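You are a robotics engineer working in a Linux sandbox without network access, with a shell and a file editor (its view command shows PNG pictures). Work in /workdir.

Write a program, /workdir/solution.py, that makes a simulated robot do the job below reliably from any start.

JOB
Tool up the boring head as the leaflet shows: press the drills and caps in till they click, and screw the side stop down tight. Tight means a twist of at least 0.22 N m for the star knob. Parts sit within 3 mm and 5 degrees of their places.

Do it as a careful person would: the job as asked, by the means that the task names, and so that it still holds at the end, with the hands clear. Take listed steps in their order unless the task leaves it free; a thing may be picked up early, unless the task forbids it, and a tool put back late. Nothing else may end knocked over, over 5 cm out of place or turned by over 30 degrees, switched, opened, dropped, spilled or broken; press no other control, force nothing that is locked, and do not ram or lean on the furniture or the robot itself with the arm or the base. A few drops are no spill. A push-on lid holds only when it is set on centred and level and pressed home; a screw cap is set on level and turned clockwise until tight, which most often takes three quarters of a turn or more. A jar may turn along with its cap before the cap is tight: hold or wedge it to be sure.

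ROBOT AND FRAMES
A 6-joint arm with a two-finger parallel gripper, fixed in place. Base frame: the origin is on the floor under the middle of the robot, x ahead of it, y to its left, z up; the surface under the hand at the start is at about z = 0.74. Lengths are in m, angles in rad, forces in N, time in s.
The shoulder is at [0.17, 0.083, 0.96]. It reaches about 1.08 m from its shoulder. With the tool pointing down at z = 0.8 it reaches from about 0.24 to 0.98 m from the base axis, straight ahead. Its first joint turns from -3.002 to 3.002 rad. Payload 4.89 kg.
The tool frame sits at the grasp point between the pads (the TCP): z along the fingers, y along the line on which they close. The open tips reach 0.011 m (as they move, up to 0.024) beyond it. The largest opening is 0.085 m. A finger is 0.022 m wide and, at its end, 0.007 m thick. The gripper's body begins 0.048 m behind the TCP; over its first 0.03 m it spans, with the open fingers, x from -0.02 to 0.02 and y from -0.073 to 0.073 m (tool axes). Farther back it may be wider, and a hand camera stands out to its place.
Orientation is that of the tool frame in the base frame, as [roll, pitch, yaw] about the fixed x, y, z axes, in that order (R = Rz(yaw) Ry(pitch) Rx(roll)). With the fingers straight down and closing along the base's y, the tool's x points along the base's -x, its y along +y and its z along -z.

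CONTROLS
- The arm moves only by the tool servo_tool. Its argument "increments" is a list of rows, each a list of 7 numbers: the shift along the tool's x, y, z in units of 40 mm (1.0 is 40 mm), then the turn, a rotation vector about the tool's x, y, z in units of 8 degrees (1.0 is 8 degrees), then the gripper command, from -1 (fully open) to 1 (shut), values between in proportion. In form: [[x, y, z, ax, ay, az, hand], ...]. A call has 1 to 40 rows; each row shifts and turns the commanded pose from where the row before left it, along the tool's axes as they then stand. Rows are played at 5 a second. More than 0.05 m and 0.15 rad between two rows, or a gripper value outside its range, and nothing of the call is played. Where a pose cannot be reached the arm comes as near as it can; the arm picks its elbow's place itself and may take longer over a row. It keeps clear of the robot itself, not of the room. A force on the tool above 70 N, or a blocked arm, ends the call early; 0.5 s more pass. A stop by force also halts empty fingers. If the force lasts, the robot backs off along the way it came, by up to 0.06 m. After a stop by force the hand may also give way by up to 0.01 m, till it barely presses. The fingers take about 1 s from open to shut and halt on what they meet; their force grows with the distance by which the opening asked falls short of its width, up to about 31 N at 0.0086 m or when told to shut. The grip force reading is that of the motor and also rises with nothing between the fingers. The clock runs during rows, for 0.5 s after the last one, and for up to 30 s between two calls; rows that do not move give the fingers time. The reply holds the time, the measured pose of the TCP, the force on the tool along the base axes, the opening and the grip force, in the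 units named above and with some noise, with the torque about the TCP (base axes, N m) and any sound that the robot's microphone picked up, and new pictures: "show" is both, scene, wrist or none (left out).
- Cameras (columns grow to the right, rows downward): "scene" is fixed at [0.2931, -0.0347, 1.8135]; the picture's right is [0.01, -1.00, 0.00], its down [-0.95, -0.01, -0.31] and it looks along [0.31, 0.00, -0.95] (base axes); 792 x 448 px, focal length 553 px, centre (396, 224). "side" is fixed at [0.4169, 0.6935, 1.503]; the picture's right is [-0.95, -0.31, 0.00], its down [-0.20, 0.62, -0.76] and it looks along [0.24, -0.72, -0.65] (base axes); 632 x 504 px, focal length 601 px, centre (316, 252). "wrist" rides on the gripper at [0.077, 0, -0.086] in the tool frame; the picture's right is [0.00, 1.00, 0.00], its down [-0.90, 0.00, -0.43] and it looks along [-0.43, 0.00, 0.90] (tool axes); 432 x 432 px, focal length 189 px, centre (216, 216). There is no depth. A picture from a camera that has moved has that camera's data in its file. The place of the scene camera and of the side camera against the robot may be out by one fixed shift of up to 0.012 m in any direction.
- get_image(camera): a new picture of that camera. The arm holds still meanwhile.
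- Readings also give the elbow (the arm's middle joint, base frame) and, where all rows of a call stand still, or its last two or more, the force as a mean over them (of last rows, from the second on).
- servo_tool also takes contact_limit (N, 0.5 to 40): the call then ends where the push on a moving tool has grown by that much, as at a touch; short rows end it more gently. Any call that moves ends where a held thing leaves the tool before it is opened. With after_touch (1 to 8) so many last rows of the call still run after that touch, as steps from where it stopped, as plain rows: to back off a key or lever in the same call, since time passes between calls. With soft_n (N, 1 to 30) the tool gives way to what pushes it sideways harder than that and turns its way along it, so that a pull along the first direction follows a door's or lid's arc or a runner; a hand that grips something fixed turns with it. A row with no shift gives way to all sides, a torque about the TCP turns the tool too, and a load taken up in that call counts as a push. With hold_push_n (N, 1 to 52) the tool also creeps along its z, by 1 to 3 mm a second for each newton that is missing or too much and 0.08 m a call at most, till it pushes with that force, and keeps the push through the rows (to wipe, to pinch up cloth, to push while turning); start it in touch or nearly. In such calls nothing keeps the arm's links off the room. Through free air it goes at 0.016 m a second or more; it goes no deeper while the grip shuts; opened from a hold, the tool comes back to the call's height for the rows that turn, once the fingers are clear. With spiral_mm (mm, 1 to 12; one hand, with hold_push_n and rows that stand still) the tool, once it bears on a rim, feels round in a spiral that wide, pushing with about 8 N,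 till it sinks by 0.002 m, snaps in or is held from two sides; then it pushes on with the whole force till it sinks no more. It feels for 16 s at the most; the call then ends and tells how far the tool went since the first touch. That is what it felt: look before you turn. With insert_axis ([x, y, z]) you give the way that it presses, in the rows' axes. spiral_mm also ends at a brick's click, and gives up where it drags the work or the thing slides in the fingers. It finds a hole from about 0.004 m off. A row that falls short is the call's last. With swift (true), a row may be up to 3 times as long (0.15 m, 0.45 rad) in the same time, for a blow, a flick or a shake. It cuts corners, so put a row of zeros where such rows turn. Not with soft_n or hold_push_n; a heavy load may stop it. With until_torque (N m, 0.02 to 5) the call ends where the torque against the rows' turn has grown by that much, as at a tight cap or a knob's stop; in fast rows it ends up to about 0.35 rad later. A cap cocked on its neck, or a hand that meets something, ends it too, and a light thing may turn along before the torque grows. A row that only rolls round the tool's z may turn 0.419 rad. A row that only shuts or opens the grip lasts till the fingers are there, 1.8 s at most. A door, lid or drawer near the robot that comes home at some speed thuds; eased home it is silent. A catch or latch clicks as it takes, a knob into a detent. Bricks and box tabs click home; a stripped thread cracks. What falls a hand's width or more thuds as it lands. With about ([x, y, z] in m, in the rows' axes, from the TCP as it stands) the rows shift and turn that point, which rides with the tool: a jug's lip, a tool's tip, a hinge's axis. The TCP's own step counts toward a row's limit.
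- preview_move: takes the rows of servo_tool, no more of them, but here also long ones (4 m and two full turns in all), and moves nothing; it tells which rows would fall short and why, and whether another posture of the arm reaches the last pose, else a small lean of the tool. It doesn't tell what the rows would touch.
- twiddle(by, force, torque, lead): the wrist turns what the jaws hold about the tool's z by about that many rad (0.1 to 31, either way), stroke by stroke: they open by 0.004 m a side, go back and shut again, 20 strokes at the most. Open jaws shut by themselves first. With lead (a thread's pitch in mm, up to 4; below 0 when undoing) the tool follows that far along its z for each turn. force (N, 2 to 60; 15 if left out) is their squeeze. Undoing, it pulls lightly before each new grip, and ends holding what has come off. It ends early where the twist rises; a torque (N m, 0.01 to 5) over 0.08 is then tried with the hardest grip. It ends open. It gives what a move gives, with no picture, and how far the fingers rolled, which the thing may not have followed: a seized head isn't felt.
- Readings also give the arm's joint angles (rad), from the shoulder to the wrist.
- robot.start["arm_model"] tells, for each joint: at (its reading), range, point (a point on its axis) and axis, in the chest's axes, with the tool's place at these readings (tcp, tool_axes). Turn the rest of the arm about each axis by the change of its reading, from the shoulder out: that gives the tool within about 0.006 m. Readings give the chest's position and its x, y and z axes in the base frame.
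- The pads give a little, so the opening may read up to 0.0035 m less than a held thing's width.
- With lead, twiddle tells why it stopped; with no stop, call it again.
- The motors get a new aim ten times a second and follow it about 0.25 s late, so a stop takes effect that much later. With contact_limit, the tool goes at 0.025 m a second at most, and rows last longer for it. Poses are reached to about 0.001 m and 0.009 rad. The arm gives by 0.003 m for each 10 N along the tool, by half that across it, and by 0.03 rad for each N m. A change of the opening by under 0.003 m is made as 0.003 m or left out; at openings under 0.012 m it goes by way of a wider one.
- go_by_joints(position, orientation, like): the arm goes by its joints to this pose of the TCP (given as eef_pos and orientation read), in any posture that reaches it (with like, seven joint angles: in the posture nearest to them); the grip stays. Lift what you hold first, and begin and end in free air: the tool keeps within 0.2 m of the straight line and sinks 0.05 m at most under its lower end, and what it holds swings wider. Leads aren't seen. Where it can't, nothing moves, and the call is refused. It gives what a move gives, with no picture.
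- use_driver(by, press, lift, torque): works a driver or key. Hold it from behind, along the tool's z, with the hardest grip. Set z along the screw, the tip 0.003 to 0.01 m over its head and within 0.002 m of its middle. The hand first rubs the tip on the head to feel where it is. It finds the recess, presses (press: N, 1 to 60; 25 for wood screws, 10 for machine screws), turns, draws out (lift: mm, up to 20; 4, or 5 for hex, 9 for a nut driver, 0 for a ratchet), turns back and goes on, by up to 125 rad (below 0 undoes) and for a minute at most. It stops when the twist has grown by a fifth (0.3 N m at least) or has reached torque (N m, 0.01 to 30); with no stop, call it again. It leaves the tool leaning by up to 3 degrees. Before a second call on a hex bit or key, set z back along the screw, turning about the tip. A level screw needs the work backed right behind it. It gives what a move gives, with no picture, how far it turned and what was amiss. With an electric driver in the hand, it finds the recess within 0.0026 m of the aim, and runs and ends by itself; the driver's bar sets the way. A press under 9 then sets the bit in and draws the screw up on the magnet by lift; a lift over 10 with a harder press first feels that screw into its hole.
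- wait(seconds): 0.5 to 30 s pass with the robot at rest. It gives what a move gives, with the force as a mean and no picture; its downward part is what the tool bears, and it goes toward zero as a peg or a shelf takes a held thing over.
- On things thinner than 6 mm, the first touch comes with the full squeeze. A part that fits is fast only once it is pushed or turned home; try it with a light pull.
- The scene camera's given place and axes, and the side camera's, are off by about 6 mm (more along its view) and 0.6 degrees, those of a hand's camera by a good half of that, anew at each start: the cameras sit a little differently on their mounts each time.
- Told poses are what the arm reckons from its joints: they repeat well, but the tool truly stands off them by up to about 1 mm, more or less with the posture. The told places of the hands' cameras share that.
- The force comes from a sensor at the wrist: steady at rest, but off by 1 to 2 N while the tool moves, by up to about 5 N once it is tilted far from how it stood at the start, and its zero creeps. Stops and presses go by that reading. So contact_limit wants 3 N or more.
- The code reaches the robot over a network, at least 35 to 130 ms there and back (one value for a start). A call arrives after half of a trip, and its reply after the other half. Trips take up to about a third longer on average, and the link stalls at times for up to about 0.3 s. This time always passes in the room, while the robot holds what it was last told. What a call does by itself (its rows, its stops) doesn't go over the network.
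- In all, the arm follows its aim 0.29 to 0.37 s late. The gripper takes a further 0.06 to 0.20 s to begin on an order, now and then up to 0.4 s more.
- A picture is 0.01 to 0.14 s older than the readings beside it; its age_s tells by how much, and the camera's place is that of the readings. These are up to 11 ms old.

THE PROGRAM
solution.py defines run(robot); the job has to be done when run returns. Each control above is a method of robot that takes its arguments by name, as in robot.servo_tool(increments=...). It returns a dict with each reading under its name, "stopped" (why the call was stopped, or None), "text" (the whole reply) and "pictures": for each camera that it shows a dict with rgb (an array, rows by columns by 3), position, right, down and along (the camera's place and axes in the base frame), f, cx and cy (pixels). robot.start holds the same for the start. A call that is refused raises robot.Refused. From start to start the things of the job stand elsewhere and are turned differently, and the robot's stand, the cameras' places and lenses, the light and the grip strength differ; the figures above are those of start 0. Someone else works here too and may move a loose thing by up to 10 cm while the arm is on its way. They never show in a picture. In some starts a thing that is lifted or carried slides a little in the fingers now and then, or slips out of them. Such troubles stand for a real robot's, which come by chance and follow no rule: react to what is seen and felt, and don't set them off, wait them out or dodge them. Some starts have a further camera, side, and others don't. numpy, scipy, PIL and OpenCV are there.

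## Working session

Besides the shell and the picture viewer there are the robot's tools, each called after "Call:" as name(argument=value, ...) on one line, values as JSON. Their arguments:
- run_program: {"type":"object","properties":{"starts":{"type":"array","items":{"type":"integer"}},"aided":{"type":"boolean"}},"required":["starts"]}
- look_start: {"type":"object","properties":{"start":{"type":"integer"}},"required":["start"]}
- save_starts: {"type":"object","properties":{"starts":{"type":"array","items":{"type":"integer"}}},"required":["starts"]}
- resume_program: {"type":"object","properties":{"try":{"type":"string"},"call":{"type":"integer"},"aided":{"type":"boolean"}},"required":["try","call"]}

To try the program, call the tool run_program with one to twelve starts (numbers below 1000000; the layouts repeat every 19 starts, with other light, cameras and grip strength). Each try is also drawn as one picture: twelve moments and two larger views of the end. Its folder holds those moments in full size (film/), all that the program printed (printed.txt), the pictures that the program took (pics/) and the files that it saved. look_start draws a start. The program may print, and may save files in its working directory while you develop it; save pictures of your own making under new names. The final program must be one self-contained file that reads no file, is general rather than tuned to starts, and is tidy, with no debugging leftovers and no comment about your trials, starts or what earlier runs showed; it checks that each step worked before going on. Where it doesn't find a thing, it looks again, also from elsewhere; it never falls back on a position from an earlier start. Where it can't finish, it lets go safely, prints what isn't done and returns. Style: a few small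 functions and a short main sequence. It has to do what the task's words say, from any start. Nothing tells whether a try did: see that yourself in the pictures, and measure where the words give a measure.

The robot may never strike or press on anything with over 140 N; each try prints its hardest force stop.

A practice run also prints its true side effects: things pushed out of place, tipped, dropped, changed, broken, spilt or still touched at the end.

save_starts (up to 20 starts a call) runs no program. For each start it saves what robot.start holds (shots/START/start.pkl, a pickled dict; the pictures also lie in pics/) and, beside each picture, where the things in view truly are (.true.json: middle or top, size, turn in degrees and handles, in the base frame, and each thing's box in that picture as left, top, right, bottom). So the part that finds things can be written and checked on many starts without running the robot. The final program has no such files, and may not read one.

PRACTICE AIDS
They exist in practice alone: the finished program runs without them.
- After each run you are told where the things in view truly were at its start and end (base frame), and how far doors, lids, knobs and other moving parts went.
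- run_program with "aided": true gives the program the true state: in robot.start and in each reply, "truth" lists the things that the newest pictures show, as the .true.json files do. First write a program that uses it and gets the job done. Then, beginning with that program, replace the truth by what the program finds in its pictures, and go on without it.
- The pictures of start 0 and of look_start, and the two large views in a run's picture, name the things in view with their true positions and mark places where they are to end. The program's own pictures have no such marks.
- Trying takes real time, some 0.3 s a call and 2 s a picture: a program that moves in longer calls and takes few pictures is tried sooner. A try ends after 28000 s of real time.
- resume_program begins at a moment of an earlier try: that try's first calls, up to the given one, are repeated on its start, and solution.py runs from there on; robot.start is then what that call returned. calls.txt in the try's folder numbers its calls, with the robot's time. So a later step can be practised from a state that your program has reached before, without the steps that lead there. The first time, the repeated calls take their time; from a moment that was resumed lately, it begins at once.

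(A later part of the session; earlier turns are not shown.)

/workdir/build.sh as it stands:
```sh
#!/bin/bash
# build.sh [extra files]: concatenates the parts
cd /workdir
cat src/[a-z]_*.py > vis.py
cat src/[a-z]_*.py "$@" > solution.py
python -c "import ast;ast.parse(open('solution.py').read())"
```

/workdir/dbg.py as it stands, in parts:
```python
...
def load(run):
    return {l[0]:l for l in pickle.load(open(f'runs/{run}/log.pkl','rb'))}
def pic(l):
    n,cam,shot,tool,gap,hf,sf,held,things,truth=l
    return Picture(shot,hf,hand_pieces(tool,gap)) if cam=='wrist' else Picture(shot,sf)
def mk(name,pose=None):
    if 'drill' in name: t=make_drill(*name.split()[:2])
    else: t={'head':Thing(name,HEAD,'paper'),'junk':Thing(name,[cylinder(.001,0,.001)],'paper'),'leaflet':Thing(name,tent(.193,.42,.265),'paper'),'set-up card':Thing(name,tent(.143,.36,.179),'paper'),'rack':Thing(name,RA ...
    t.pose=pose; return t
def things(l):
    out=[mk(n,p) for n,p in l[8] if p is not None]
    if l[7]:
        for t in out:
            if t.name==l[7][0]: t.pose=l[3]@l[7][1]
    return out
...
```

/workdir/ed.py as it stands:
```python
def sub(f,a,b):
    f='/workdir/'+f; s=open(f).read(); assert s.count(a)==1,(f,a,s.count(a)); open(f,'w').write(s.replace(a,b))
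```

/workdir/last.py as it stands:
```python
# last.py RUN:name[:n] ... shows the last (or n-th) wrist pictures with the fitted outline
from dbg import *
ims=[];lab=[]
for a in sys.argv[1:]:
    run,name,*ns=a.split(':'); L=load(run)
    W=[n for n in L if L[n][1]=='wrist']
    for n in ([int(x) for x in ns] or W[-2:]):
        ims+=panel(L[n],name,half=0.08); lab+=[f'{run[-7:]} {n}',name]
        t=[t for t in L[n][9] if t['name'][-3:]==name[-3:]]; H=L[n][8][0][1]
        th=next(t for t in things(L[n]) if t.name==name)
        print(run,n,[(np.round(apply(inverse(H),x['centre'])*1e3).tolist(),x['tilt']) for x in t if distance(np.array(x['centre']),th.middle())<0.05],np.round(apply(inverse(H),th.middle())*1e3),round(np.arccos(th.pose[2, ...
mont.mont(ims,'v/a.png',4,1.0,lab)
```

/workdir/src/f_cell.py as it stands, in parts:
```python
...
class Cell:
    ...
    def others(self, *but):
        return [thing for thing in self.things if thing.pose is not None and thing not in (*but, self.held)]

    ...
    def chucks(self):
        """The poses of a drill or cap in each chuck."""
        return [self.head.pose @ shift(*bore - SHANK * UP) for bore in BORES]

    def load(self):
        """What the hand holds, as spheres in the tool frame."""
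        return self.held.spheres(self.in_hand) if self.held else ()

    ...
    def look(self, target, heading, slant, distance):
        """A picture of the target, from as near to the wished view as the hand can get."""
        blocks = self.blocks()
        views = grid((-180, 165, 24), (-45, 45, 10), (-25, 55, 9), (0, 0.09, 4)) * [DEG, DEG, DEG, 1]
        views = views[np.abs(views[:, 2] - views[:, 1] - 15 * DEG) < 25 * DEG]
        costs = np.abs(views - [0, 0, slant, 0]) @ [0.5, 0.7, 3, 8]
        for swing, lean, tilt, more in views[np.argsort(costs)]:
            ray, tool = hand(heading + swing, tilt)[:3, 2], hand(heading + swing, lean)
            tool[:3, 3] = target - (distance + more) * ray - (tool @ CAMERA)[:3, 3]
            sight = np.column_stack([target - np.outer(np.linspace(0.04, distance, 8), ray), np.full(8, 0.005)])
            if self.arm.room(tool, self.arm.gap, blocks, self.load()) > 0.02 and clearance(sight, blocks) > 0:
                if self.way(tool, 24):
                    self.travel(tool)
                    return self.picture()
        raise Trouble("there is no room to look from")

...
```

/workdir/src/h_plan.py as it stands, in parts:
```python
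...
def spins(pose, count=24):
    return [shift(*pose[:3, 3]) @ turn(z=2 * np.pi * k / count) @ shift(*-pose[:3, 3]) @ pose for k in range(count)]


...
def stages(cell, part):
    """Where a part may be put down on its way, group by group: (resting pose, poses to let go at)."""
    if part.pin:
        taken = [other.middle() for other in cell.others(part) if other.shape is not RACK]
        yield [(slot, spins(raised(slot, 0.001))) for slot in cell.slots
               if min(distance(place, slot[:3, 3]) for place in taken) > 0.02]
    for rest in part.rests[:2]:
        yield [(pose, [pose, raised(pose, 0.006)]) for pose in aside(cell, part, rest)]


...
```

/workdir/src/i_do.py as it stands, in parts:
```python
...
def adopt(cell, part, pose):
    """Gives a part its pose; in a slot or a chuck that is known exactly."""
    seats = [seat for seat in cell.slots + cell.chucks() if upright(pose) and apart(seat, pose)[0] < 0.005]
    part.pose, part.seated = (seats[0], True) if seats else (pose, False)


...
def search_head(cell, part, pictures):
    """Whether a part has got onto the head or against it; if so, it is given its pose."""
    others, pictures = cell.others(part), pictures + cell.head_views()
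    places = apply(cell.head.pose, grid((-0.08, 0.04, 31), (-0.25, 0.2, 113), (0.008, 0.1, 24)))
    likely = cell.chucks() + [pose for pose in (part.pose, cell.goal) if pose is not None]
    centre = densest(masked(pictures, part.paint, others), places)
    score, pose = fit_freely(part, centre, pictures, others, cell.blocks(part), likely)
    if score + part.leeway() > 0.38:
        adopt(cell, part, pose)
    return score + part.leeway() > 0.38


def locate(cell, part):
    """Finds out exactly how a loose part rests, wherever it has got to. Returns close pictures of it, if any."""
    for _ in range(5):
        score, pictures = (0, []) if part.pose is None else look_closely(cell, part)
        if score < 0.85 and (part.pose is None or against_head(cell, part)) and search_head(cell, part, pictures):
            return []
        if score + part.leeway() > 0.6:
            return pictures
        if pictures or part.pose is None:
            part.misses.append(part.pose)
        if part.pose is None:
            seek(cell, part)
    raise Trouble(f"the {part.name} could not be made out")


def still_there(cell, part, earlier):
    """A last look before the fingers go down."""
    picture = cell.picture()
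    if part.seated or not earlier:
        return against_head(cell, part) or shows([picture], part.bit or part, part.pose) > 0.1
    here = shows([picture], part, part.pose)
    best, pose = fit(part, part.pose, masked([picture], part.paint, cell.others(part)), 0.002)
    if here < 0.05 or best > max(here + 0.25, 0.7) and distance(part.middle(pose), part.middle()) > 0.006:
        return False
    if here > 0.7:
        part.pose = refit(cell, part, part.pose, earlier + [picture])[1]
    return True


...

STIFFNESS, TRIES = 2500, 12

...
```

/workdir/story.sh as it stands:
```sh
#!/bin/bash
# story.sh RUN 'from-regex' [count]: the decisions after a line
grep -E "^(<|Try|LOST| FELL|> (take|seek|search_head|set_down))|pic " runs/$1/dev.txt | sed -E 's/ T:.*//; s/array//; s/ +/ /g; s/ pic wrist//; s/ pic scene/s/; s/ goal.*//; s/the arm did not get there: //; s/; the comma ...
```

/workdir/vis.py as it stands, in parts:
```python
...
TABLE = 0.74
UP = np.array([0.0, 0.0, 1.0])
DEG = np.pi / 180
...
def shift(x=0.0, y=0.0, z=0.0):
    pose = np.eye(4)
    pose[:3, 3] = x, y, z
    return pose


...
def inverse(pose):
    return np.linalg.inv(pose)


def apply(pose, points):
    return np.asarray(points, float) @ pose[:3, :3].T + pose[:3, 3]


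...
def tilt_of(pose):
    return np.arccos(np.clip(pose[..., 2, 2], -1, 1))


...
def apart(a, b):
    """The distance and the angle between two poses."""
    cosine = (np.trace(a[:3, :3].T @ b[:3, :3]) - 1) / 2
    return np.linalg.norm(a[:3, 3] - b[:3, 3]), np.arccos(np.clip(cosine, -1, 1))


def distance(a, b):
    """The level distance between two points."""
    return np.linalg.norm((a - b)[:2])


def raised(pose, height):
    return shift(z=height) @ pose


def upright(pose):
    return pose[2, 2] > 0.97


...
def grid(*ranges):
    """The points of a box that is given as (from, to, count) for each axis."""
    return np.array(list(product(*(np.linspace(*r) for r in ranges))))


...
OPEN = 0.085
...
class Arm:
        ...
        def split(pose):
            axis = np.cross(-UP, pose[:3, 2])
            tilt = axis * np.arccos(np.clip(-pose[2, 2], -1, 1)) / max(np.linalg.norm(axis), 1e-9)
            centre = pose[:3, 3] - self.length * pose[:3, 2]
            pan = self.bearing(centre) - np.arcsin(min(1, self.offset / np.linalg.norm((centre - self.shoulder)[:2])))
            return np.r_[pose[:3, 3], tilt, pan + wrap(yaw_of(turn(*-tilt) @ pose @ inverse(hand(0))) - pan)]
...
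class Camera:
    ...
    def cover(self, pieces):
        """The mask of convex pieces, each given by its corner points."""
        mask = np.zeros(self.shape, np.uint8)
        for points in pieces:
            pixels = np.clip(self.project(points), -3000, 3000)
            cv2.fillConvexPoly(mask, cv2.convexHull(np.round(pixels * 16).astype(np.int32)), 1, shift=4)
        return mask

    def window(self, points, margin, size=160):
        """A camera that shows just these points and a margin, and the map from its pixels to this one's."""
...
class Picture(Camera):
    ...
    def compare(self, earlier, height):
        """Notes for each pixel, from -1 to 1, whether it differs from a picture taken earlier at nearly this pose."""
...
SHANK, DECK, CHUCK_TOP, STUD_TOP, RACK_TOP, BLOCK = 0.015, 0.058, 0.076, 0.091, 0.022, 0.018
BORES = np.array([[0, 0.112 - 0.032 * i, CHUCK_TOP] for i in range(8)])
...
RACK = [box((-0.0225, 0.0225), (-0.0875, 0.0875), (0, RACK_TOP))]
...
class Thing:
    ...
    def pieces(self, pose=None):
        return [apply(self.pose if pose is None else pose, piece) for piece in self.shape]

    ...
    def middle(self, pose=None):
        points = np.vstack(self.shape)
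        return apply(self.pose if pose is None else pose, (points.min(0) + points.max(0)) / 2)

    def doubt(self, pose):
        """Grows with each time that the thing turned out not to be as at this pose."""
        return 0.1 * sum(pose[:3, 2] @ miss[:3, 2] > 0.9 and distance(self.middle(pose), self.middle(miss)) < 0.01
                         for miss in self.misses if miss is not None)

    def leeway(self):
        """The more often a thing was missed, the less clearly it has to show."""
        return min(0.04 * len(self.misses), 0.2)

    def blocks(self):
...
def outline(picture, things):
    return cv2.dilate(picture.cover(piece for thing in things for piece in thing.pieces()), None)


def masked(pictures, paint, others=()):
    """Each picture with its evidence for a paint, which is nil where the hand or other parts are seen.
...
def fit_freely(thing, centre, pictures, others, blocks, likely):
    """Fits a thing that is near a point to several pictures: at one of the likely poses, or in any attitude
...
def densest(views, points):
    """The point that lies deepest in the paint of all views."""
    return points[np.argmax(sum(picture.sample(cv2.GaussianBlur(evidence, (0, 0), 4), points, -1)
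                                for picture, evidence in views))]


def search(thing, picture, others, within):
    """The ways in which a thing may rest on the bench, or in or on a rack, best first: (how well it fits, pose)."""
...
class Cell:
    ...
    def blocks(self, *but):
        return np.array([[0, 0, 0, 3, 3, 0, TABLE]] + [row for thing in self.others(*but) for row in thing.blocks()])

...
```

```bash
cd /workdir && cat > npif.py <<'E'
# npif.py PATTERN RUN...: for each such trouble: the located pose, the truth, planned and measured width
from dbg import *
import re
pat=sys.argv[1]
for run in sys.argv[2:]:
    T=open(f'runs/{run}/dev.txt').read().split('\n'); L=load(run)
    for i,l in enumerate(T):
        if l.startswith('< take TROUBLE') and re.search(pat,l):
            j=max(k for k in range(i) if T[k].startswith('> take')); name=T[j][7:]
            mv=re.sub(r' goal.*','',T[j-1][2:]); pics=[int(x.split()[0]) for x in T[j:i] if ' pic ' in x]
            if not pics: continue
            n=pics[0]; th=next(t for t in things(L[n]) if t.name==name); H=L[n][8][0][1]
            tr=[t for t in L[n][9] or [] if t['name']==name or name[-3:]==t['name'][-3:]=='cap']
            t=min(tr,key=lambda t:np.linalg.norm(t['centre']-th.middle())) if tr else None
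            s=[x for x in T[j:i] if ' servo ' in x][-1]
            print(run[-2:],n,name[:12],np.round(apply(inverse(H),th.middle())*1e3).astype(int),f'{tilt_of(th.pose)/DEG:.0f}','true',t and (np.round((t['centre']-th.middle())*1e3).astype(int).tolist(),t['tilt']),mv,re.search(r'gap=\S+',s)[0])
E
OMP_NUM_THREADS=1 python npif.py "properly|not where|met some" 022_start5{3,6,7} | grep -v "true None"
```

```text
53 128 medium black [-135 -130    9] 90 true ([0, -1, 1], 90) last=False leans 12 12 width 41.0 open 57.0 gap=18.7
53 311 first cap [  0 112  77] 0 true ([43, 137, -68], 90) last=True leans 0 0 width 19.8 open 35.8 gap=0.0
53 329 first cap [  0 112  77] 0 true ([43, 137, -68], 90) last=True leans 0 0 width 19.8 open 35.8 gap=0.0
53 347 first cap [  1 113 104] 90 true ([43, 135, -95], 90) last=False leans 0 0 width 20.0 open 36.0 gap=0.0
53 365 first cap [  1 113 104] 90 true ([43, 135, -95], 90) last=False leans 0 0 width 20.0 open 36.0 gap=0.0
53 392 first cap [  0 112 114] 90 true ([43, 137, -105], 90) last=True leans 35 55 width 20.0 open 36.0 gap=0.0
53 432 second cap [  0 112  77] 0 true ([30, -352, -62], 180) last=True leans 0 0 width 19.8 open 35.8 gap=0.0
53 450 second cap [  0 112  77] 0 true ([30, -352, -62], 180) last=True leans 0 0 width 19.8 open 35.8 gap=0.0
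53 468 second cap [  0 113 103] 90 true ([30, -353, -88], 180) last=False leans 0 4 width 35.2 open 51.2 gap=50.8
53 563 star knob [-65 -61  17] 90 true ([2, 2, -1], 90) last=False leans 45 52 width 41.6 open 57.6 gap=32.0
56 400 first cap [-136 -222   14] 0 true ([2, 1, 0], 180) last=True leans 0 0 width 19.8 open 35.8 gap=9.6
56 500 second cap [-171  139   14] 0 true ([1, 1, 0], 180) last=True leans 0 0 width 19.8 open 35.8 gap=9.6
56 632 side stop [ -56 -158   39] 0 true ([-95, -74, -27], 0) last=True leans 0 0 width 44.0 open 60.0 gap=0.0
57 118 thick orange [-114 -212   40] 168 true ([4, 5, -2], 0) last=False leans 0 0 width 23.6 open 39.6 gap=14.4
57 344 first cap [ 39 175   9] 90 true ([0, -1, 0], 90) last=False leans 0 0 width 33.2 open 49.2 gap=23.8
57 453 second cap [-63 -11  15] 180 true ([1, 0, 0], 180) last=False leans 12 12 width 19.8 open 35.8 gap=36.0
```

```bash
cd /workdir && sed -n 213,256p runs/022_start54/dev.txt | cut -c1-140; ./story.sh 022_start53 "FELL thin orange" 50; grep -n -A8 " 453 pic" runs/022_start57/dev.txt | cut -c1-130
```

```text
Try 1: DROP 20.
> find_fallen 
  117 servo n=2  t=288 p=[0.8757, 0.1568, 0.9337] err=[0.1, -0.5, -0.2] a=0.004 gap=0.0 F=[1, -1, 0]  
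  118 servo n=9  t=291 p=[0.9468, 0.171, 0.9306] err=[-0.3, -0.3, 0.1] a=0.006 gap=84.8 F=[1, -1, -1]  
  119 pic wrist
 FELL medium orange drill [([-16.0, 77.0, 77.0], 62)]
> bring medium orange drill
> locate medium orange drill
  120 servo n=2  t=292 p=[0.9158, 0.1644, 0.9262] err=[0.6, -0.5, 0.2] a=0.005 gap=84.8 F=[1, 0, 0]  
  121 pic wrist
> search_head medium orange drill
  122 servo n=11  t=296 p=[0.8756, 0.1075, 0.9193] err=[0.2, -0.1, 0.3] a=0.007 gap=84.8 F=[1, -1, 0]  
  123 pic wrist
  124 servo n=10  t=299 p=[0.8301, 0.0475, 0.8959] err=[-0.5, 0.0, 0.9] a=0.006 gap=84.8 F=[2, 0, -1]  
  125 pic wrist
  126 servo n=5  t=301 p=[0.9264, 0.0469, 0.9233] err=[-0.8, -0.3, -0.3] a=0.009 gap=84.8 F=[0, 0, 0]  
  127 pic wrist
  128 servo n=10  t=304 p=[0.8747, -0.013, 0.9198] err=[-0.3, -0.1, 0.8] a=0.004 gap=84.8 F=[1, 0, 0]  
  129 pic wrist
< search_head 0.0 None
> seek medium orange drill
  130 servo n=16  t=311 p=[0.4773, -0.3546, 1.0828] err=[-1.4, 2.0, 2.8] a=0.009 gap=84.8 F=[1, 0, 0]  
  131 pic scene
< seek  (array([1.0903, 0.548 , 0.7495]), 90)
< locate TROUBLE there is no room to look from
< bring TROUBLE there is no room to look from
Try 2: there is no room to look from.
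> recover 
  132 servo n=2  t=315 p=[0.4775, -0.3545, 1.1327] err=[0.2, 0.1, -0.1] a=0.002 gap=84.8 F=[1, 0, 0]  
> bring medium orange drill
> next_move medium orange drill
< next_move TROUBLE there is no way to grip the medium orange drill
< bring TROUBLE there is no way to grip the medium orange drill
Try 3: there is no way to grip the medium orange drill.
> recover 
  133 servo n=2  t=321 p=[0.4775, -0.3545, 1.1831] err=[0.0, 0.0, 0.4] a=0.002 gap=84.8 F=[1, -1, 0]  
> bring medium orange drill
> next_move medium orange drill
< next_move TROUBLE there is no way to grip the medium orange drill
< bring TROUBLE there is no way to grip the medium orange drill
Try 4: there is no way to grip the medium orange drill.
> recover 
  134 servo n=2  t=328 p=[0.4777, -0.3545, 1.2331] err=[0.2, 0.0, 0.0] a=0.000 gap=84.8 F=[0, 0, 0]  
> bring medium orange drill
 FELL thin orange drill [([-252.0, 484.0, -731.0], 90)]| 163|> search_head thin orange drill| 165| 167| 169| 171|< search_head 0.0 None|> seek thin orange drill| 173s|< seek (([0.7038, 0.5025, 0.7495]), 90)| 175| 177|< settle 0.2749 (([0.6901, 0.4879, 0.779 ]), 0)| 179|> search_head thin orange drill| 181| 183| 185| 187|< search_head 0.0 None|< locate X|Try 2: gone.|> search_head thin orange drill| 190| 192| 194| 196|< search_head 1.0 (([0.6408, 0.2998, 0.7735]), 2)|< locate (([0.6408, 0.2998, 0.7735]), 2)|< next_move X|Try 3: there is no way to grip the thin orange drill.| 199| 201|< settle 0.2835 (([0.6507, 0.2827, 0.8116]), 5)| 203|> search_head thin orange drill| 205| 207| 209| 211|< search_head 0.0 None|< locate X|Try 4: gone.|> search_head thin orange drill| 214| 216| 218| 220|< search_head 0.0 None|
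845:  453 pic wrist
846-< still_there 0.0 (array([ 0.6613, -0.0327,  0.756 ]), 180)
847-< take TROUBLE the second cap is not where it was
848-< bring TROUBLE the second cap is not where it was
849-Try 3: the second cap is not where it was.
850-> recover 
851-  454 servo n=2  t=1003 p=[0.659, -0.0316, 0.8591] err=[-0.8, 0.2, 0.1] a=0.001 gap=36.0 F=[1, -1, -2]  
852-> bring second cap
853-> locate second cap
```

```bash
cd /workdir && cat > t_sh.py <<'E'
# t_sh.py RUN name n1..: search_head offline on logged head views
from dbg import *
def views(L,ns):
    W=[n for n in L if L[n][1]=='wrist']; refs=[L[n] for n in W if any('drill' in a for a,_ in L[n][8])][:4]; P=[]
    for n in ns:
        l=L[n]; p=pic(l); r=min(refs,key=lambda r:sum(apart(r[3],l[3])))
        if sum(apart(r[3],l[3]))<0.03:
            q=pic(r); q.hidden|=outline(q,[t for t in things(r) if t.ways]); p.compare(q,TABLE+DECK)
        P.append(p)
    return P
if __name__=='__main__':
    run,name,*ns=sys.argv[1:]; L=load(run); ns=[int(n) for n in ns]; P=views(L,ns)
    T=things(L[ns[-1]]); H=T[0].pose; others=[t for t in T if t.name!=name]; part=mk(name)
    B=np.array([[0,0,0,3,3,0,TABLE]]+[r for t in others for r in t.blocks()]); V=masked(P,part.paint,others)
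    c=densest(V,apply(H,grid((-0.08,0.04,31),(-0.25,0.2,113),(0.008,0.1,24))))
    s,p=fit_freely(part,c,P,others,B,[H@shift(*b-SHANK*UP) for b in BORES])
    print(np.round(apply(inverse(H),c)*1e3),s,np.round(apply(inverse(H),part.middle(p))*1e3),tilt_of(p)/DEG)
    tr=[t for n in ns for t in L[n][9] or [] if t['name']==name]; m=np.array(tr[0]['centre']) if tr else c
    ims=[]
    for (q,ev),n in zip(V,ns):
        cam,aff=q.window(np.array([m]),0.07,300); w=lambda a: cv2.warpAffine(a,aff,(300,300),flags=cv2.INTER_LINEAR|cv2.WARP_INVERSE_MAP)
        g=cv2.cvtColor(((w(ev)+1)*127).astype(np.uint8),cv2.COLOR_GRAY2BGR)
        for pc in part.pieces(p): cv2.drawContours(g,cv2.findContours(cam.cover([pc]),cv2.RETR_LIST,cv2.CHAIN_APPROX_NONE)[0],-1,(0,0,255),1)
        ims.append(np.vstack([cv2.convertScaleAbs(w(L[n][2]['rgb'][:,:,::-1].copy()),alpha=1.2),g]))
    cv2.imwrite('v/a.png',np.hstack(ims))
E
OMP_NUM_THREADS=1 python last.py "022_start57:second cap:449:451:453" ; cp v/a.png v/b.png; OMP_NUM_THREADS=1 python t_sh.py 022_start54 "medium orange drill" 123 125 127 129
```

```text
022_start57 449 [([-63.0, -12.0, 15.0], 180)] [-62. -11.  15.] 0
022_start57 451 [([-63.0, -12.0, 15.0], 180)] [-63. -11.  15.] 180
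022_start57 453 [([-63.0, -12.0, 15.0], 180)] [-63. -11.  15.] 180
[ 0. 83. 76.] 0.6634768310858159 [-16.  76.  77.] 59.59486534837413
```

View /workdir/v/a.png

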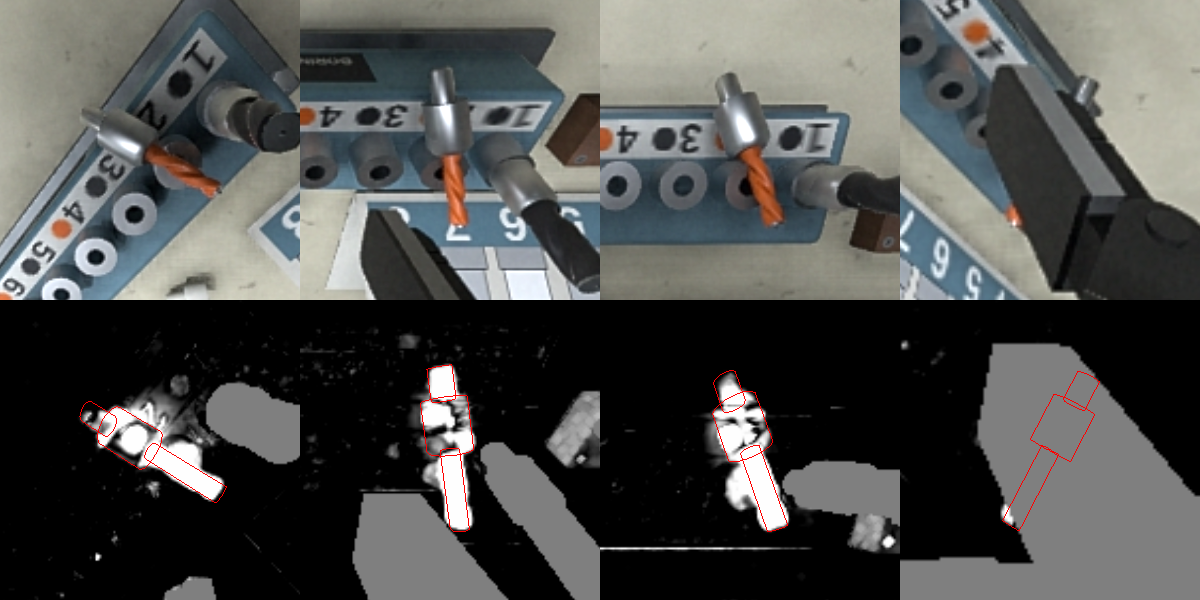

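View /workdir/v/b.png

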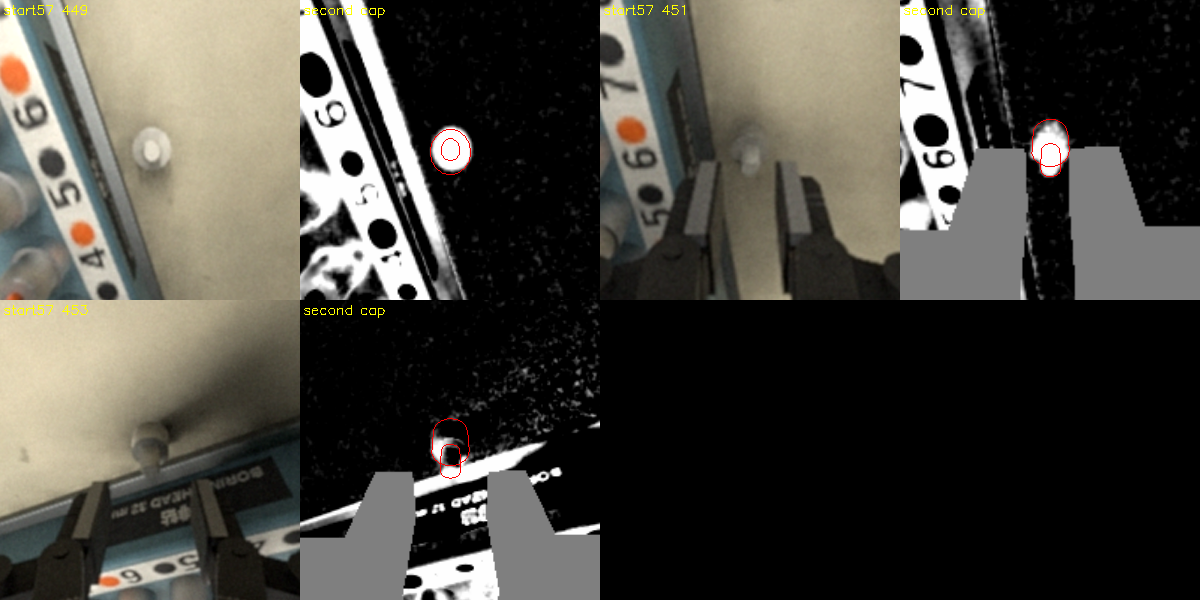

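```bash
cd /workdir && cat > track.py <<'E'
# track.py RUN name: where the truth shows a thing over time (changes only)
from dbg import *
L=load(sys.argv[1]); last=None
for n,l in L.items():
    H=l[8][0][1]
    for t in l[9] or []:
        if t['name']==sys.argv[2] and H is not None:
            v=(np.round(apply(inverse(H),t['centre'])*1e3).astype(int).tolist(),t['tilt'])
            if last is None or np.abs(np.subtract(v[0],last[0])).max()>2: print(n,v,end=' | ')
            last=v
print()
E
OMP_NUM_THREADS=1 python track.py 022_start53 "thick black drill"; sed -n 63,112p runs/022_start53/dev.txt | grep -vE "pic|^> (locate|settle|still)" | cut -c1-165
```

```text
2 ([21, 270, 46], 0) | 14 ([25, 266, 45], 0) | 38 ([-103, 173, 8], 93) | 60 ([1, 112, 99], 0) | 299 ([-174, 60, 8], 93) | 
 FELL thick black drill [([-103.0, 174.0, 8.0], 93)]
> bring thick black drill
  39 servo n=5  t=100 p=[0.4441, 0.5315, 0.8398] err=[-0.2, -0.0, -0.1] a=0.002 gap=85.3 F=[0, 0, 0]  
  41 servo n=11  t=104 p=[0.4087, 0.4626, 0.8101] err=[0.3, -0.4, 0.3] a=0.005 gap=85.3 F=[0, 0, 0]  
< settle 0.976 (array([0.4034, 0.4756, 0.7495]), 93)
< locate  (array([0.4034, 0.4756, 0.7495]), 93)
> next_move thick black drill
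< last=True leans 45 48 width 19.0 open 35.0 goal [0.5193 0.5052 0.8017] cpu 0.1
> take thick black drill
  43 servo n=10  t=110 p=[0.4028, 0.4767, 0.8077] err=[0.2, -0.1, -0.1] a=0.004 gap=35.3 F=[-1, -1, 1]  
< settle 0.9901 (array([0.4035, 0.4755, 0.7495]), 93)
< still_there 1.0 (array([0.4035, 0.4755, 0.7495]), 93)
  45 servo n=1 {'contact_limit': 8} t=116 p=[0.4031, 0.4767, 0.7671] err=[0.4, 0.0, -0.7] a=0.004 gap=35.3 F=[0, -1, 1]  
  46 servo n=1  t=118 p=[0.403, 0.4767, 0.7669] err=[0.3, 0.0, -0.9] a=0.007 gap=18.7 F=[-1, -1, 1]  
  47 servo n=1  t=118 p=[0.4022, 0.4759, 0.797] err=[-0.5, -0.8, -0.8] a=0.008 gap=18.7 F=[-1, -1, -1]   T:inhand err tool[-0.4, -1.0, -0.9] tilt 93 yaw 37.0
  48 servo n=30  t=125 p=[0.5079, 0.4936, 0.872] err=[0.8, 0.9, 0.9] a=0.004 gap=18.7 F=[-1, -1, 0]   T:inhand err tool[-1.4, -0.7, -0.5] tilt 1 yaw -99.0
  49 servo n=1 {'contact_limit': 8} t=127 p=[0.5072, 0.4932, 0.8519] err=[0.1, 0.5, 12.8] a=0.004 gap=18.7 F=[-2, -2, -2] row 1: TOUCH  T:inhand err tool[-1.6, -0.2,
> feel_in 
  50 servo n=3 {'hold_push_n': 12, 'spiral_mm': 4} t=145 p=[0.5066, 0.4922, 0.8393] err=[-0.6, -1.0, -12.6] a=0.050 gap=18.7 F=[-6, 4, 7]   T:inhand err tool[-1.7, -
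      TEXT chest position: [-0.0001, -0.0, 0.96] | chest axes: [[1.0, 0.0, 0.0002], [0.0, 1.0, 0.0], [-0.0002, 0.0, 1.0]]
  51 servo n=1  t=146 p=[0.5069, 0.4924, 0.8395] err=[0.3, 0.2, 0.2] a=0.009 gap=18.7 F=[-5, 4, 1]   T:inhand err tool[-1.8, 0.2, 0.4] tilt 0 yaw -100.0
  52 servo n=1 {'contact_limit': 8} t=147 p=[0.5073, 0.4929, 0.8405] err=[0.2, 0.2, 1.4] a=0.006 gap=18.7 F=[-4, 7, 3]   T:inhand err tool[-1.2, 0.0, 0.1] tilt 2 yaw
> let_go 
  53 servo n=1  t=150 p=[0.5071, 0.4929, 0.8406] err=[-0.0, 0.2, 1.5] a=0.006 gap=26.6 F=[-1, -1, 0]  
  54 servo n=2  t=151 p=[0.5085, 0.492, 0.9134] err=[1.4, -0.7, -0.9] a=0.015 gap=26.6 F=[-1, -1, 0]  
> press thick black drill
  55 servo n=1  t=152 p=[0.5085, 0.492, 0.9136] err=[0.0, 0.0, 0.2] a=0.000 gap=0.0 F=[-1, -1, 0]  
  56 servo n=9  t=155 p=[0.5194, 0.5048, 0.9189] err=[0.1, -0.4, 0.2] a=0.003 gap=0.0 F=[-1, -1, 0]  
  57 servo n=1 {'contact_limit': 25} t=157 p=[0.5193, 0.5053, 0.9023] err=[0.0, 0.1, 22.8] a=0.005 gap=0.0 F=[-1, 0, 1] row 1: TOUCH snap
  58 servo n=1  t=158 p=[0.5192, 0.5049, 0.9176] err=[-0.1, -0.3, -1.1] a=0.006 gap=0.0 F=[0, 0, 0]  
< press -0.0014 (array([0.5193, 0.5052, 0.8407]), 0)
> bring thick orange drill
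> next_move thick orange drill
< last=True leans 0 0 width 18.8 open 34.8 goal [0.6775 0.3467 0.8017] cpu 0.1
> take thick orange drill
  59 servo n=17  t=162 p=[0.8438, 0.215, 0.8602] err=[-0.2, -1.2, -0.8] a=0.005 gap=34.9 F=[0, -1, 0]  
< still_there 1.0 (array([0.844 , 0.2162, 0.786 ]), 0)
  61 servo n=2 {'contact_limit': 8} t=165 p=[0.8437, 0.2167, 0.7885] err=[-0.3, 0.5, -0.5] a=0.004 gap=34.9 F=[0, -1, 1]  
  62 servo n=1  t=167 p=[0.8438, 0.2167, 0.7887] err=[-0.2, 0.5, -0.3] a=0.004 gap=18.7 F=[0, -1, 1]  
  63 servo n=1  t=168 p=[0.8435, 0.2168, 0.8193] err=[-0.5, 0.6, 0.3] a=0.003 gap=18.7 F=[0, 0, -2]   T:inhand err tool[-0.1, 0.8, -0.4] tilt 0 yaw -45.0
  64 servo n=28  t=174 p=[0.6313, 0.2997, 0.8724] err=[0.8, -0.8, -1.0] a=0.002 gap=18.7 F=[0, 0, -1]   T:inhand err tool[0.7, 0.7, 0.7] tilt 0 yaw -45.0
```

```bash
cd /workdir && sed -n 459,549p runs/022_start53/dev.txt | grep -vE "^> (locate|settle|still)" | cut -c1-150 | sed -E 's/err=.* a=/a=/; s/array//' | head -60
```

```text
 FELL thin black drill [([-82.0, 24.0, 9.0], 90)]
> bring thin black drill
  250 servo n=11  t=588 p=[0.5529, 0.4263, 0.8565] a=0.007 gap=85.0 F=[0, 0, 0]  
  251 pic wrist
  252 servo n=6  t=593 p=[0.5203, 0.3708, 0.8097] a=0.004 gap=85.0 F=[0, 0, -1]  
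  253 pic wrist
< settle 0.8803 (([0.5223, 0.3845, 0.7495]), 90)
< locate  (([0.5223, 0.3845, 0.7495]), 90)
> next_move thin black drill
< last=False leans 0 0 width 19.0 open 28.0 goal [0.5057 0.2783 0.7502] cpu 4.0
> take thin black drill
  254 servo n=23  t=604 p=[0.5293, 0.3748, 0.8081] a=0.005 gap=28.1 F=[0, 0, 0]  
  255 pic wrist
< settle 0.8769 (([0.5221, 0.3848, 0.7495]), 90)
< still_there 1.0 (([0.5221, 0.3848, 0.7495]), 90)
  256 servo n=2 {'contact_limit': 8} t=610 p=[0.5296, 0.3748, 0.7666] a=0.006 gap=28.1 F=[0, -1, 0]  
  257 servo n=1  t=611 p=[0.5296, 0.3748, 0.7665] a=0.006 gap=18.7 F=[-1, -1, 0]  
  258 servo n=1  t=612 p=[0.529, 0.3754, 0.7962] a=0.006 gap=18.7 F=[0, -1, -1]   T:inhand err tool[-0.6, 0.2, 0.2] tilt 90 yaw 
  259 servo n=10  t=615 p=[0.4872, 0.2965, 0.7973] a=0.005 gap=18.7 F=[0, -1, -1]   T:inhand err tool[-0.8, 0.1, 0.4] tilt 90 yaw
  260 servo n=1 {'contact_limit': 8} t=617 p=[0.4872, 0.2972, 0.7669] a=0.005 gap=18.7 F=[0, -1, 0] row 1: TOUCH  T:inhand err too
> let_go 
  261 servo n=1  t=618 p=[0.4872, 0.2971, 0.7669] a=0.000 gap=27.4 F=[0, -1, 0]  
  262 servo n=2  t=619 p=[0.4871, 0.2973, 0.8068] a=0.002 gap=27.4 F=[0, -1, 0]  
  263 servo n=14  t=623 p=[0.5221, 0.3378, 0.8271] a=0.007 gap=27.4 F=[0, 0, 0]  
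  264 pic wrist
  265 servo n=11  t=628 p=[0.4788, 0.2897, 0.8104] a=0.003 gap=27.4 F=[0, 0, 0]  
  266 pic wrist
< settle 0.8996 (([0.4774, 0.3039, 0.7495]), 90)
< locate  (([0.4774, 0.3039, 0.7495]), 90)
> next_move thin black drill
< last=True leans 45 45 width 19.0 open 35.0 goal [0.6097 0.4146 0.8017] cpu 0.1
> take thin black drill
  267 servo n=12  t=633 p=[0.4765, 0.3044, 0.8077] a=0.006 gap=35.3 F=[-1, -1, 0]  
  268 pic wrist
< settle 0.8835 (([0.4774, 0.3036, 0.7495]), 90)
< still_there 1.0 (([0.4774, 0.3036, 0.7495]), 90)
  269 servo n=1 {'contact_limit': 8} t=638 p=[0.4766, 0.3044, 0.7683] a=0.005 gap=35.3 F=[0, 0, 0]  
  270 servo n=1  t=640 p=[0.4765, 0.3044, 0.7683] a=0.005 gap=18.7 F=[-1, -1, 0]  
  271 servo n=1  t=640 p=[0.4766, 0.304, 0.7979] a=0.006 gap=18.7 F=[0, -1, -1]   T:inhand err tool[-0.7, -0.2, -0.6] tilt 90 yaw
  272 servo n=30  t=647 p=[0.5962, 0.4017, 0.8722] a=0.004 gap=18.7 F=[0, -2, -1]   T:inhand err tool[-0.9, -0.2, -0.4] tilt 1 ya
  273 servo n=1 {'contact_limit': 8} t=649 p=[0.5961, 0.4014, 0.8416] a=0.008 gap=18.7 F=[0, -2, 3]   T:inhand err tool[-0.8, -0
> let_go 
  274 servo n=1  t=650 p=[0.5959, 0.4013, 0.8404] a=0.004 gap=26.3 F=[-1, -1, 0]  
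  275 servo n=2  t=651 p=[0.5963, 0.4016, 0.9156] a=0.004 gap=26.3 F=[-1, -1, -1]  
> press thin black drill
  276 servo n=1  t=653 p=[0.5963, 0.4016, 0.9157] a=0.000 gap=0.0 F=[-1, -2, -1]  
  277 servo n=9  t=655 p=[0.6089, 0.4148, 0.9191] a=0.004 gap=0.0 F=[0, -1, 0]  
  278 servo n=1 {'contact_limit': 25} t=657 p=[0.6106, 0.4158, 0.9023] a=0.007 gap=0.0 F=[0, -1, 1] row 1: TOUCH snap
  279 servo n=1  t=658 p=[0.6088, 0.4138, 0.9189] a=0.007 gap=0.0 F=[0, 0, -1]  
< press -0.0014 (([0.6097, 0.4146, 0.8407]), 0)
> bring first cap
  280 servo n=11  t=661 p=[0.6884, 0.2886, 0.869] a=0.007 gap=0.0 F=[0, -1, 0]  
  281 pic wrist
> search_head first cap
  282 servo n=8  t=664 p=[0.5759, 0.4463, 0.9187] a=0.007 gap=85.3 F=[0, -1, -1]  
  283 pic wrist
  284 servo n=10  t=666 p=[0.5866, 0.3721, 0.8949] a=0.009 gap=85.3 F=[0, 0, 0]  
  285 pic wrist
  286 servo n=5  t=668 p=[0.6552, 0.4399, 0.9231] a=0.004 gap=85.3 F=[0, -1, 1]  
  287 pic wrist
```

```bash
cd /workdir && ./story.sh 022_start53 "^> search_head first cap" 22 | cut -c1-900; OMP_NUM_THREADS=1 python track.py 022_start53 "star knob"; OMP_NUM_THREADS=1 python - <<'E'
from dbg import *
L=load('022_start53')
for n in (2,281,283,285,287,289):
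    H=L[281][8][0][1]; print(n,[np.round(apply(inverse(H),t['centre'])*1e3).tolist() for t in L[n][9] if 'cap' in t['name']],[np.round(apply(inverse(H),t.middle())*1e3).tolist() for t in things(L[n]) if 'cap' in t.name])
E
```

```text
> search_head first cap| 283| 285| 287| 289|< search_head 1.0 (([0.5193, 0.5052, 0.8177]), 0)|< locate (([0.5193, 0.5052, 0.8177]), 0)|< last=True leans 0 0 width 19.8 open 35.8|> take first cap| 291|< still_there 1.0 (([0.5193, 0.5052, 0.8177]), 0)|Try 1: DROP 3.| 299| FELL first cap [([437.0, -793.0, -731.0], 90)]| 301|> search_head first cap| 303| 305| 307| 309|< search_head 1.0 (([0.5193, 0.5052, 0.8177]), 0)|< locate (([0.5193, 0.5052, 0.8177]), 0)|
2 ([-68, -36, 16], 0) | 14 ([-61, -41, 15], 0) | 68 ([-80, -119, 15], 69) | 136 ([-68, -128, 17], 90) | 535 ([-63, -61, 16], 90) | 571 ([-59, -61, 16], 90) | 592 ([-175, -206, 15], 90) | 605 ([-170, -208, 15], 0) | 617 ([-132, -150, 15], 180) | 632 ([-175, -207, 17], 90) | 645 ([-171, -209, 15], 0) | 
2 [[127.0, 179.0, 9.0], [-94.0, -136.0, 9.0]] []
281 [[127.0, 179.0, 9.0], [437.0, -793.0, -731.0]] [[-95.0, -138.0, 9.0], [130.0, 178.0, 9.0]]
283 [[127.0, 179.0, 9.0], [437.0, -793.0, -731.0]] [[130.0, 178.0, 9.0]]
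285 [[127.0, 179.0, 9.0], [437.0, -793.0, -731.0]] [[130.0, 178.0, 9.0]]
287 [[127.0, 179.0, 9.0], [437.0, -793.0, -731.0]] [[130.0, 178.0, 9.0]]
289 [[127.0, 179.0, 9.0], [437.0, -793.0, -731.0]] [[130.0, 178.0, 9.0]]
```

```bash
cd /workdir && python - <<'E'
from ed import sub
sub('src/f_cell.py','''    def load(self):''','''    def vacant(self, seats, part):
        """Those of these slots or chucks that no other part takes up."""
        taken = [other.middle() for other in self.others(part) if other.ways]
        return [seat for seat in seats if all(np.linalg.norm(place - seat[:3, 3] - 0.027 * UP) > 0.025 for place in taken)]

    def load(self):''')
sub('src/f_cell.py','''        views = views[np.abs(views[:, 2] - views[:, 1] - 15 * DEG) < 25 * DEG]
''','''        towards_fingers = np.round((views[:, 2] - views[:, 1]) / DEG)
        views = views[(towards_fingers > -10) & (towards_fingers < (40 if self.arm.gap == OPEN else 30))]
''')
sub('src/h_plan.py','''        taken = [other.middle() for other in cell.others(part) if other.shape is not RACK]
        yield [(slot, spins(raised(slot, 0.001))) for slot in cell.slots
               if min(distance(place, slot[:3, 3]) for place in taken) > 0.02]
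''','''        yield [(slot, spins(raised(slot, 0.001))) for slot in cell.vacant(cell.slots, part)]
''')
sub('src/i_do.py','''    seats = [seat for seat in cell.slots + cell.chucks() if upright(pose) and apart(seat, pose)[0] < 0.005]
''','''    seats = [seat for seat in cell.slots + cell.chucks() if part.pin and upright(pose) and apart(seat, pose)[0] < 0.005]
''')
sub('src/i_do.py','''    likely = cell.chucks() + [pose''','''    likely = cell.vacant(cell.chucks(), part) + [pose''')
sub('src/i_do.py','''    if score + part.leeway() > 0.38:
        adopt(cell, part, pose)
    return score + part.leeway() > 0.38
''','''    if score + part.leeway() / 2 < 0.36:
        return False
    adopt(cell, part, pose)
    return True
''')
sub('src/i_do.py','''    for _ in range(5):
        score, pictures''','''    for _ in range(5):
        if part.pose is not None and part.doubt(part.pose) > 0.35:
            part.pose = None
        score, pictures''')
sub('src/i_do.py','if here < 0.05 or best','if here + part.leeway() < 0.05 or best')
sub('src/i_do.py','STIFFNESS, TRIES = 2500, 12','STIFFNESS, TRIES = 2500, 16')
E
./build.sh dev.py; python -c "
import numpy as np
for t in (35,45,55):
  for l in (-5,5,15): print(t,l,abs(t*np.pi/180-l*np.pi/180-15*np.pi/180)<25*np.pi/180,end='; ')"
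```

```text
35 -5 False; 35 5 True; 35 15 True; 45 -5 False; 45 5 False; 45 15 True; 55 -5 False; 55 5 False; 55 15 False; 
```

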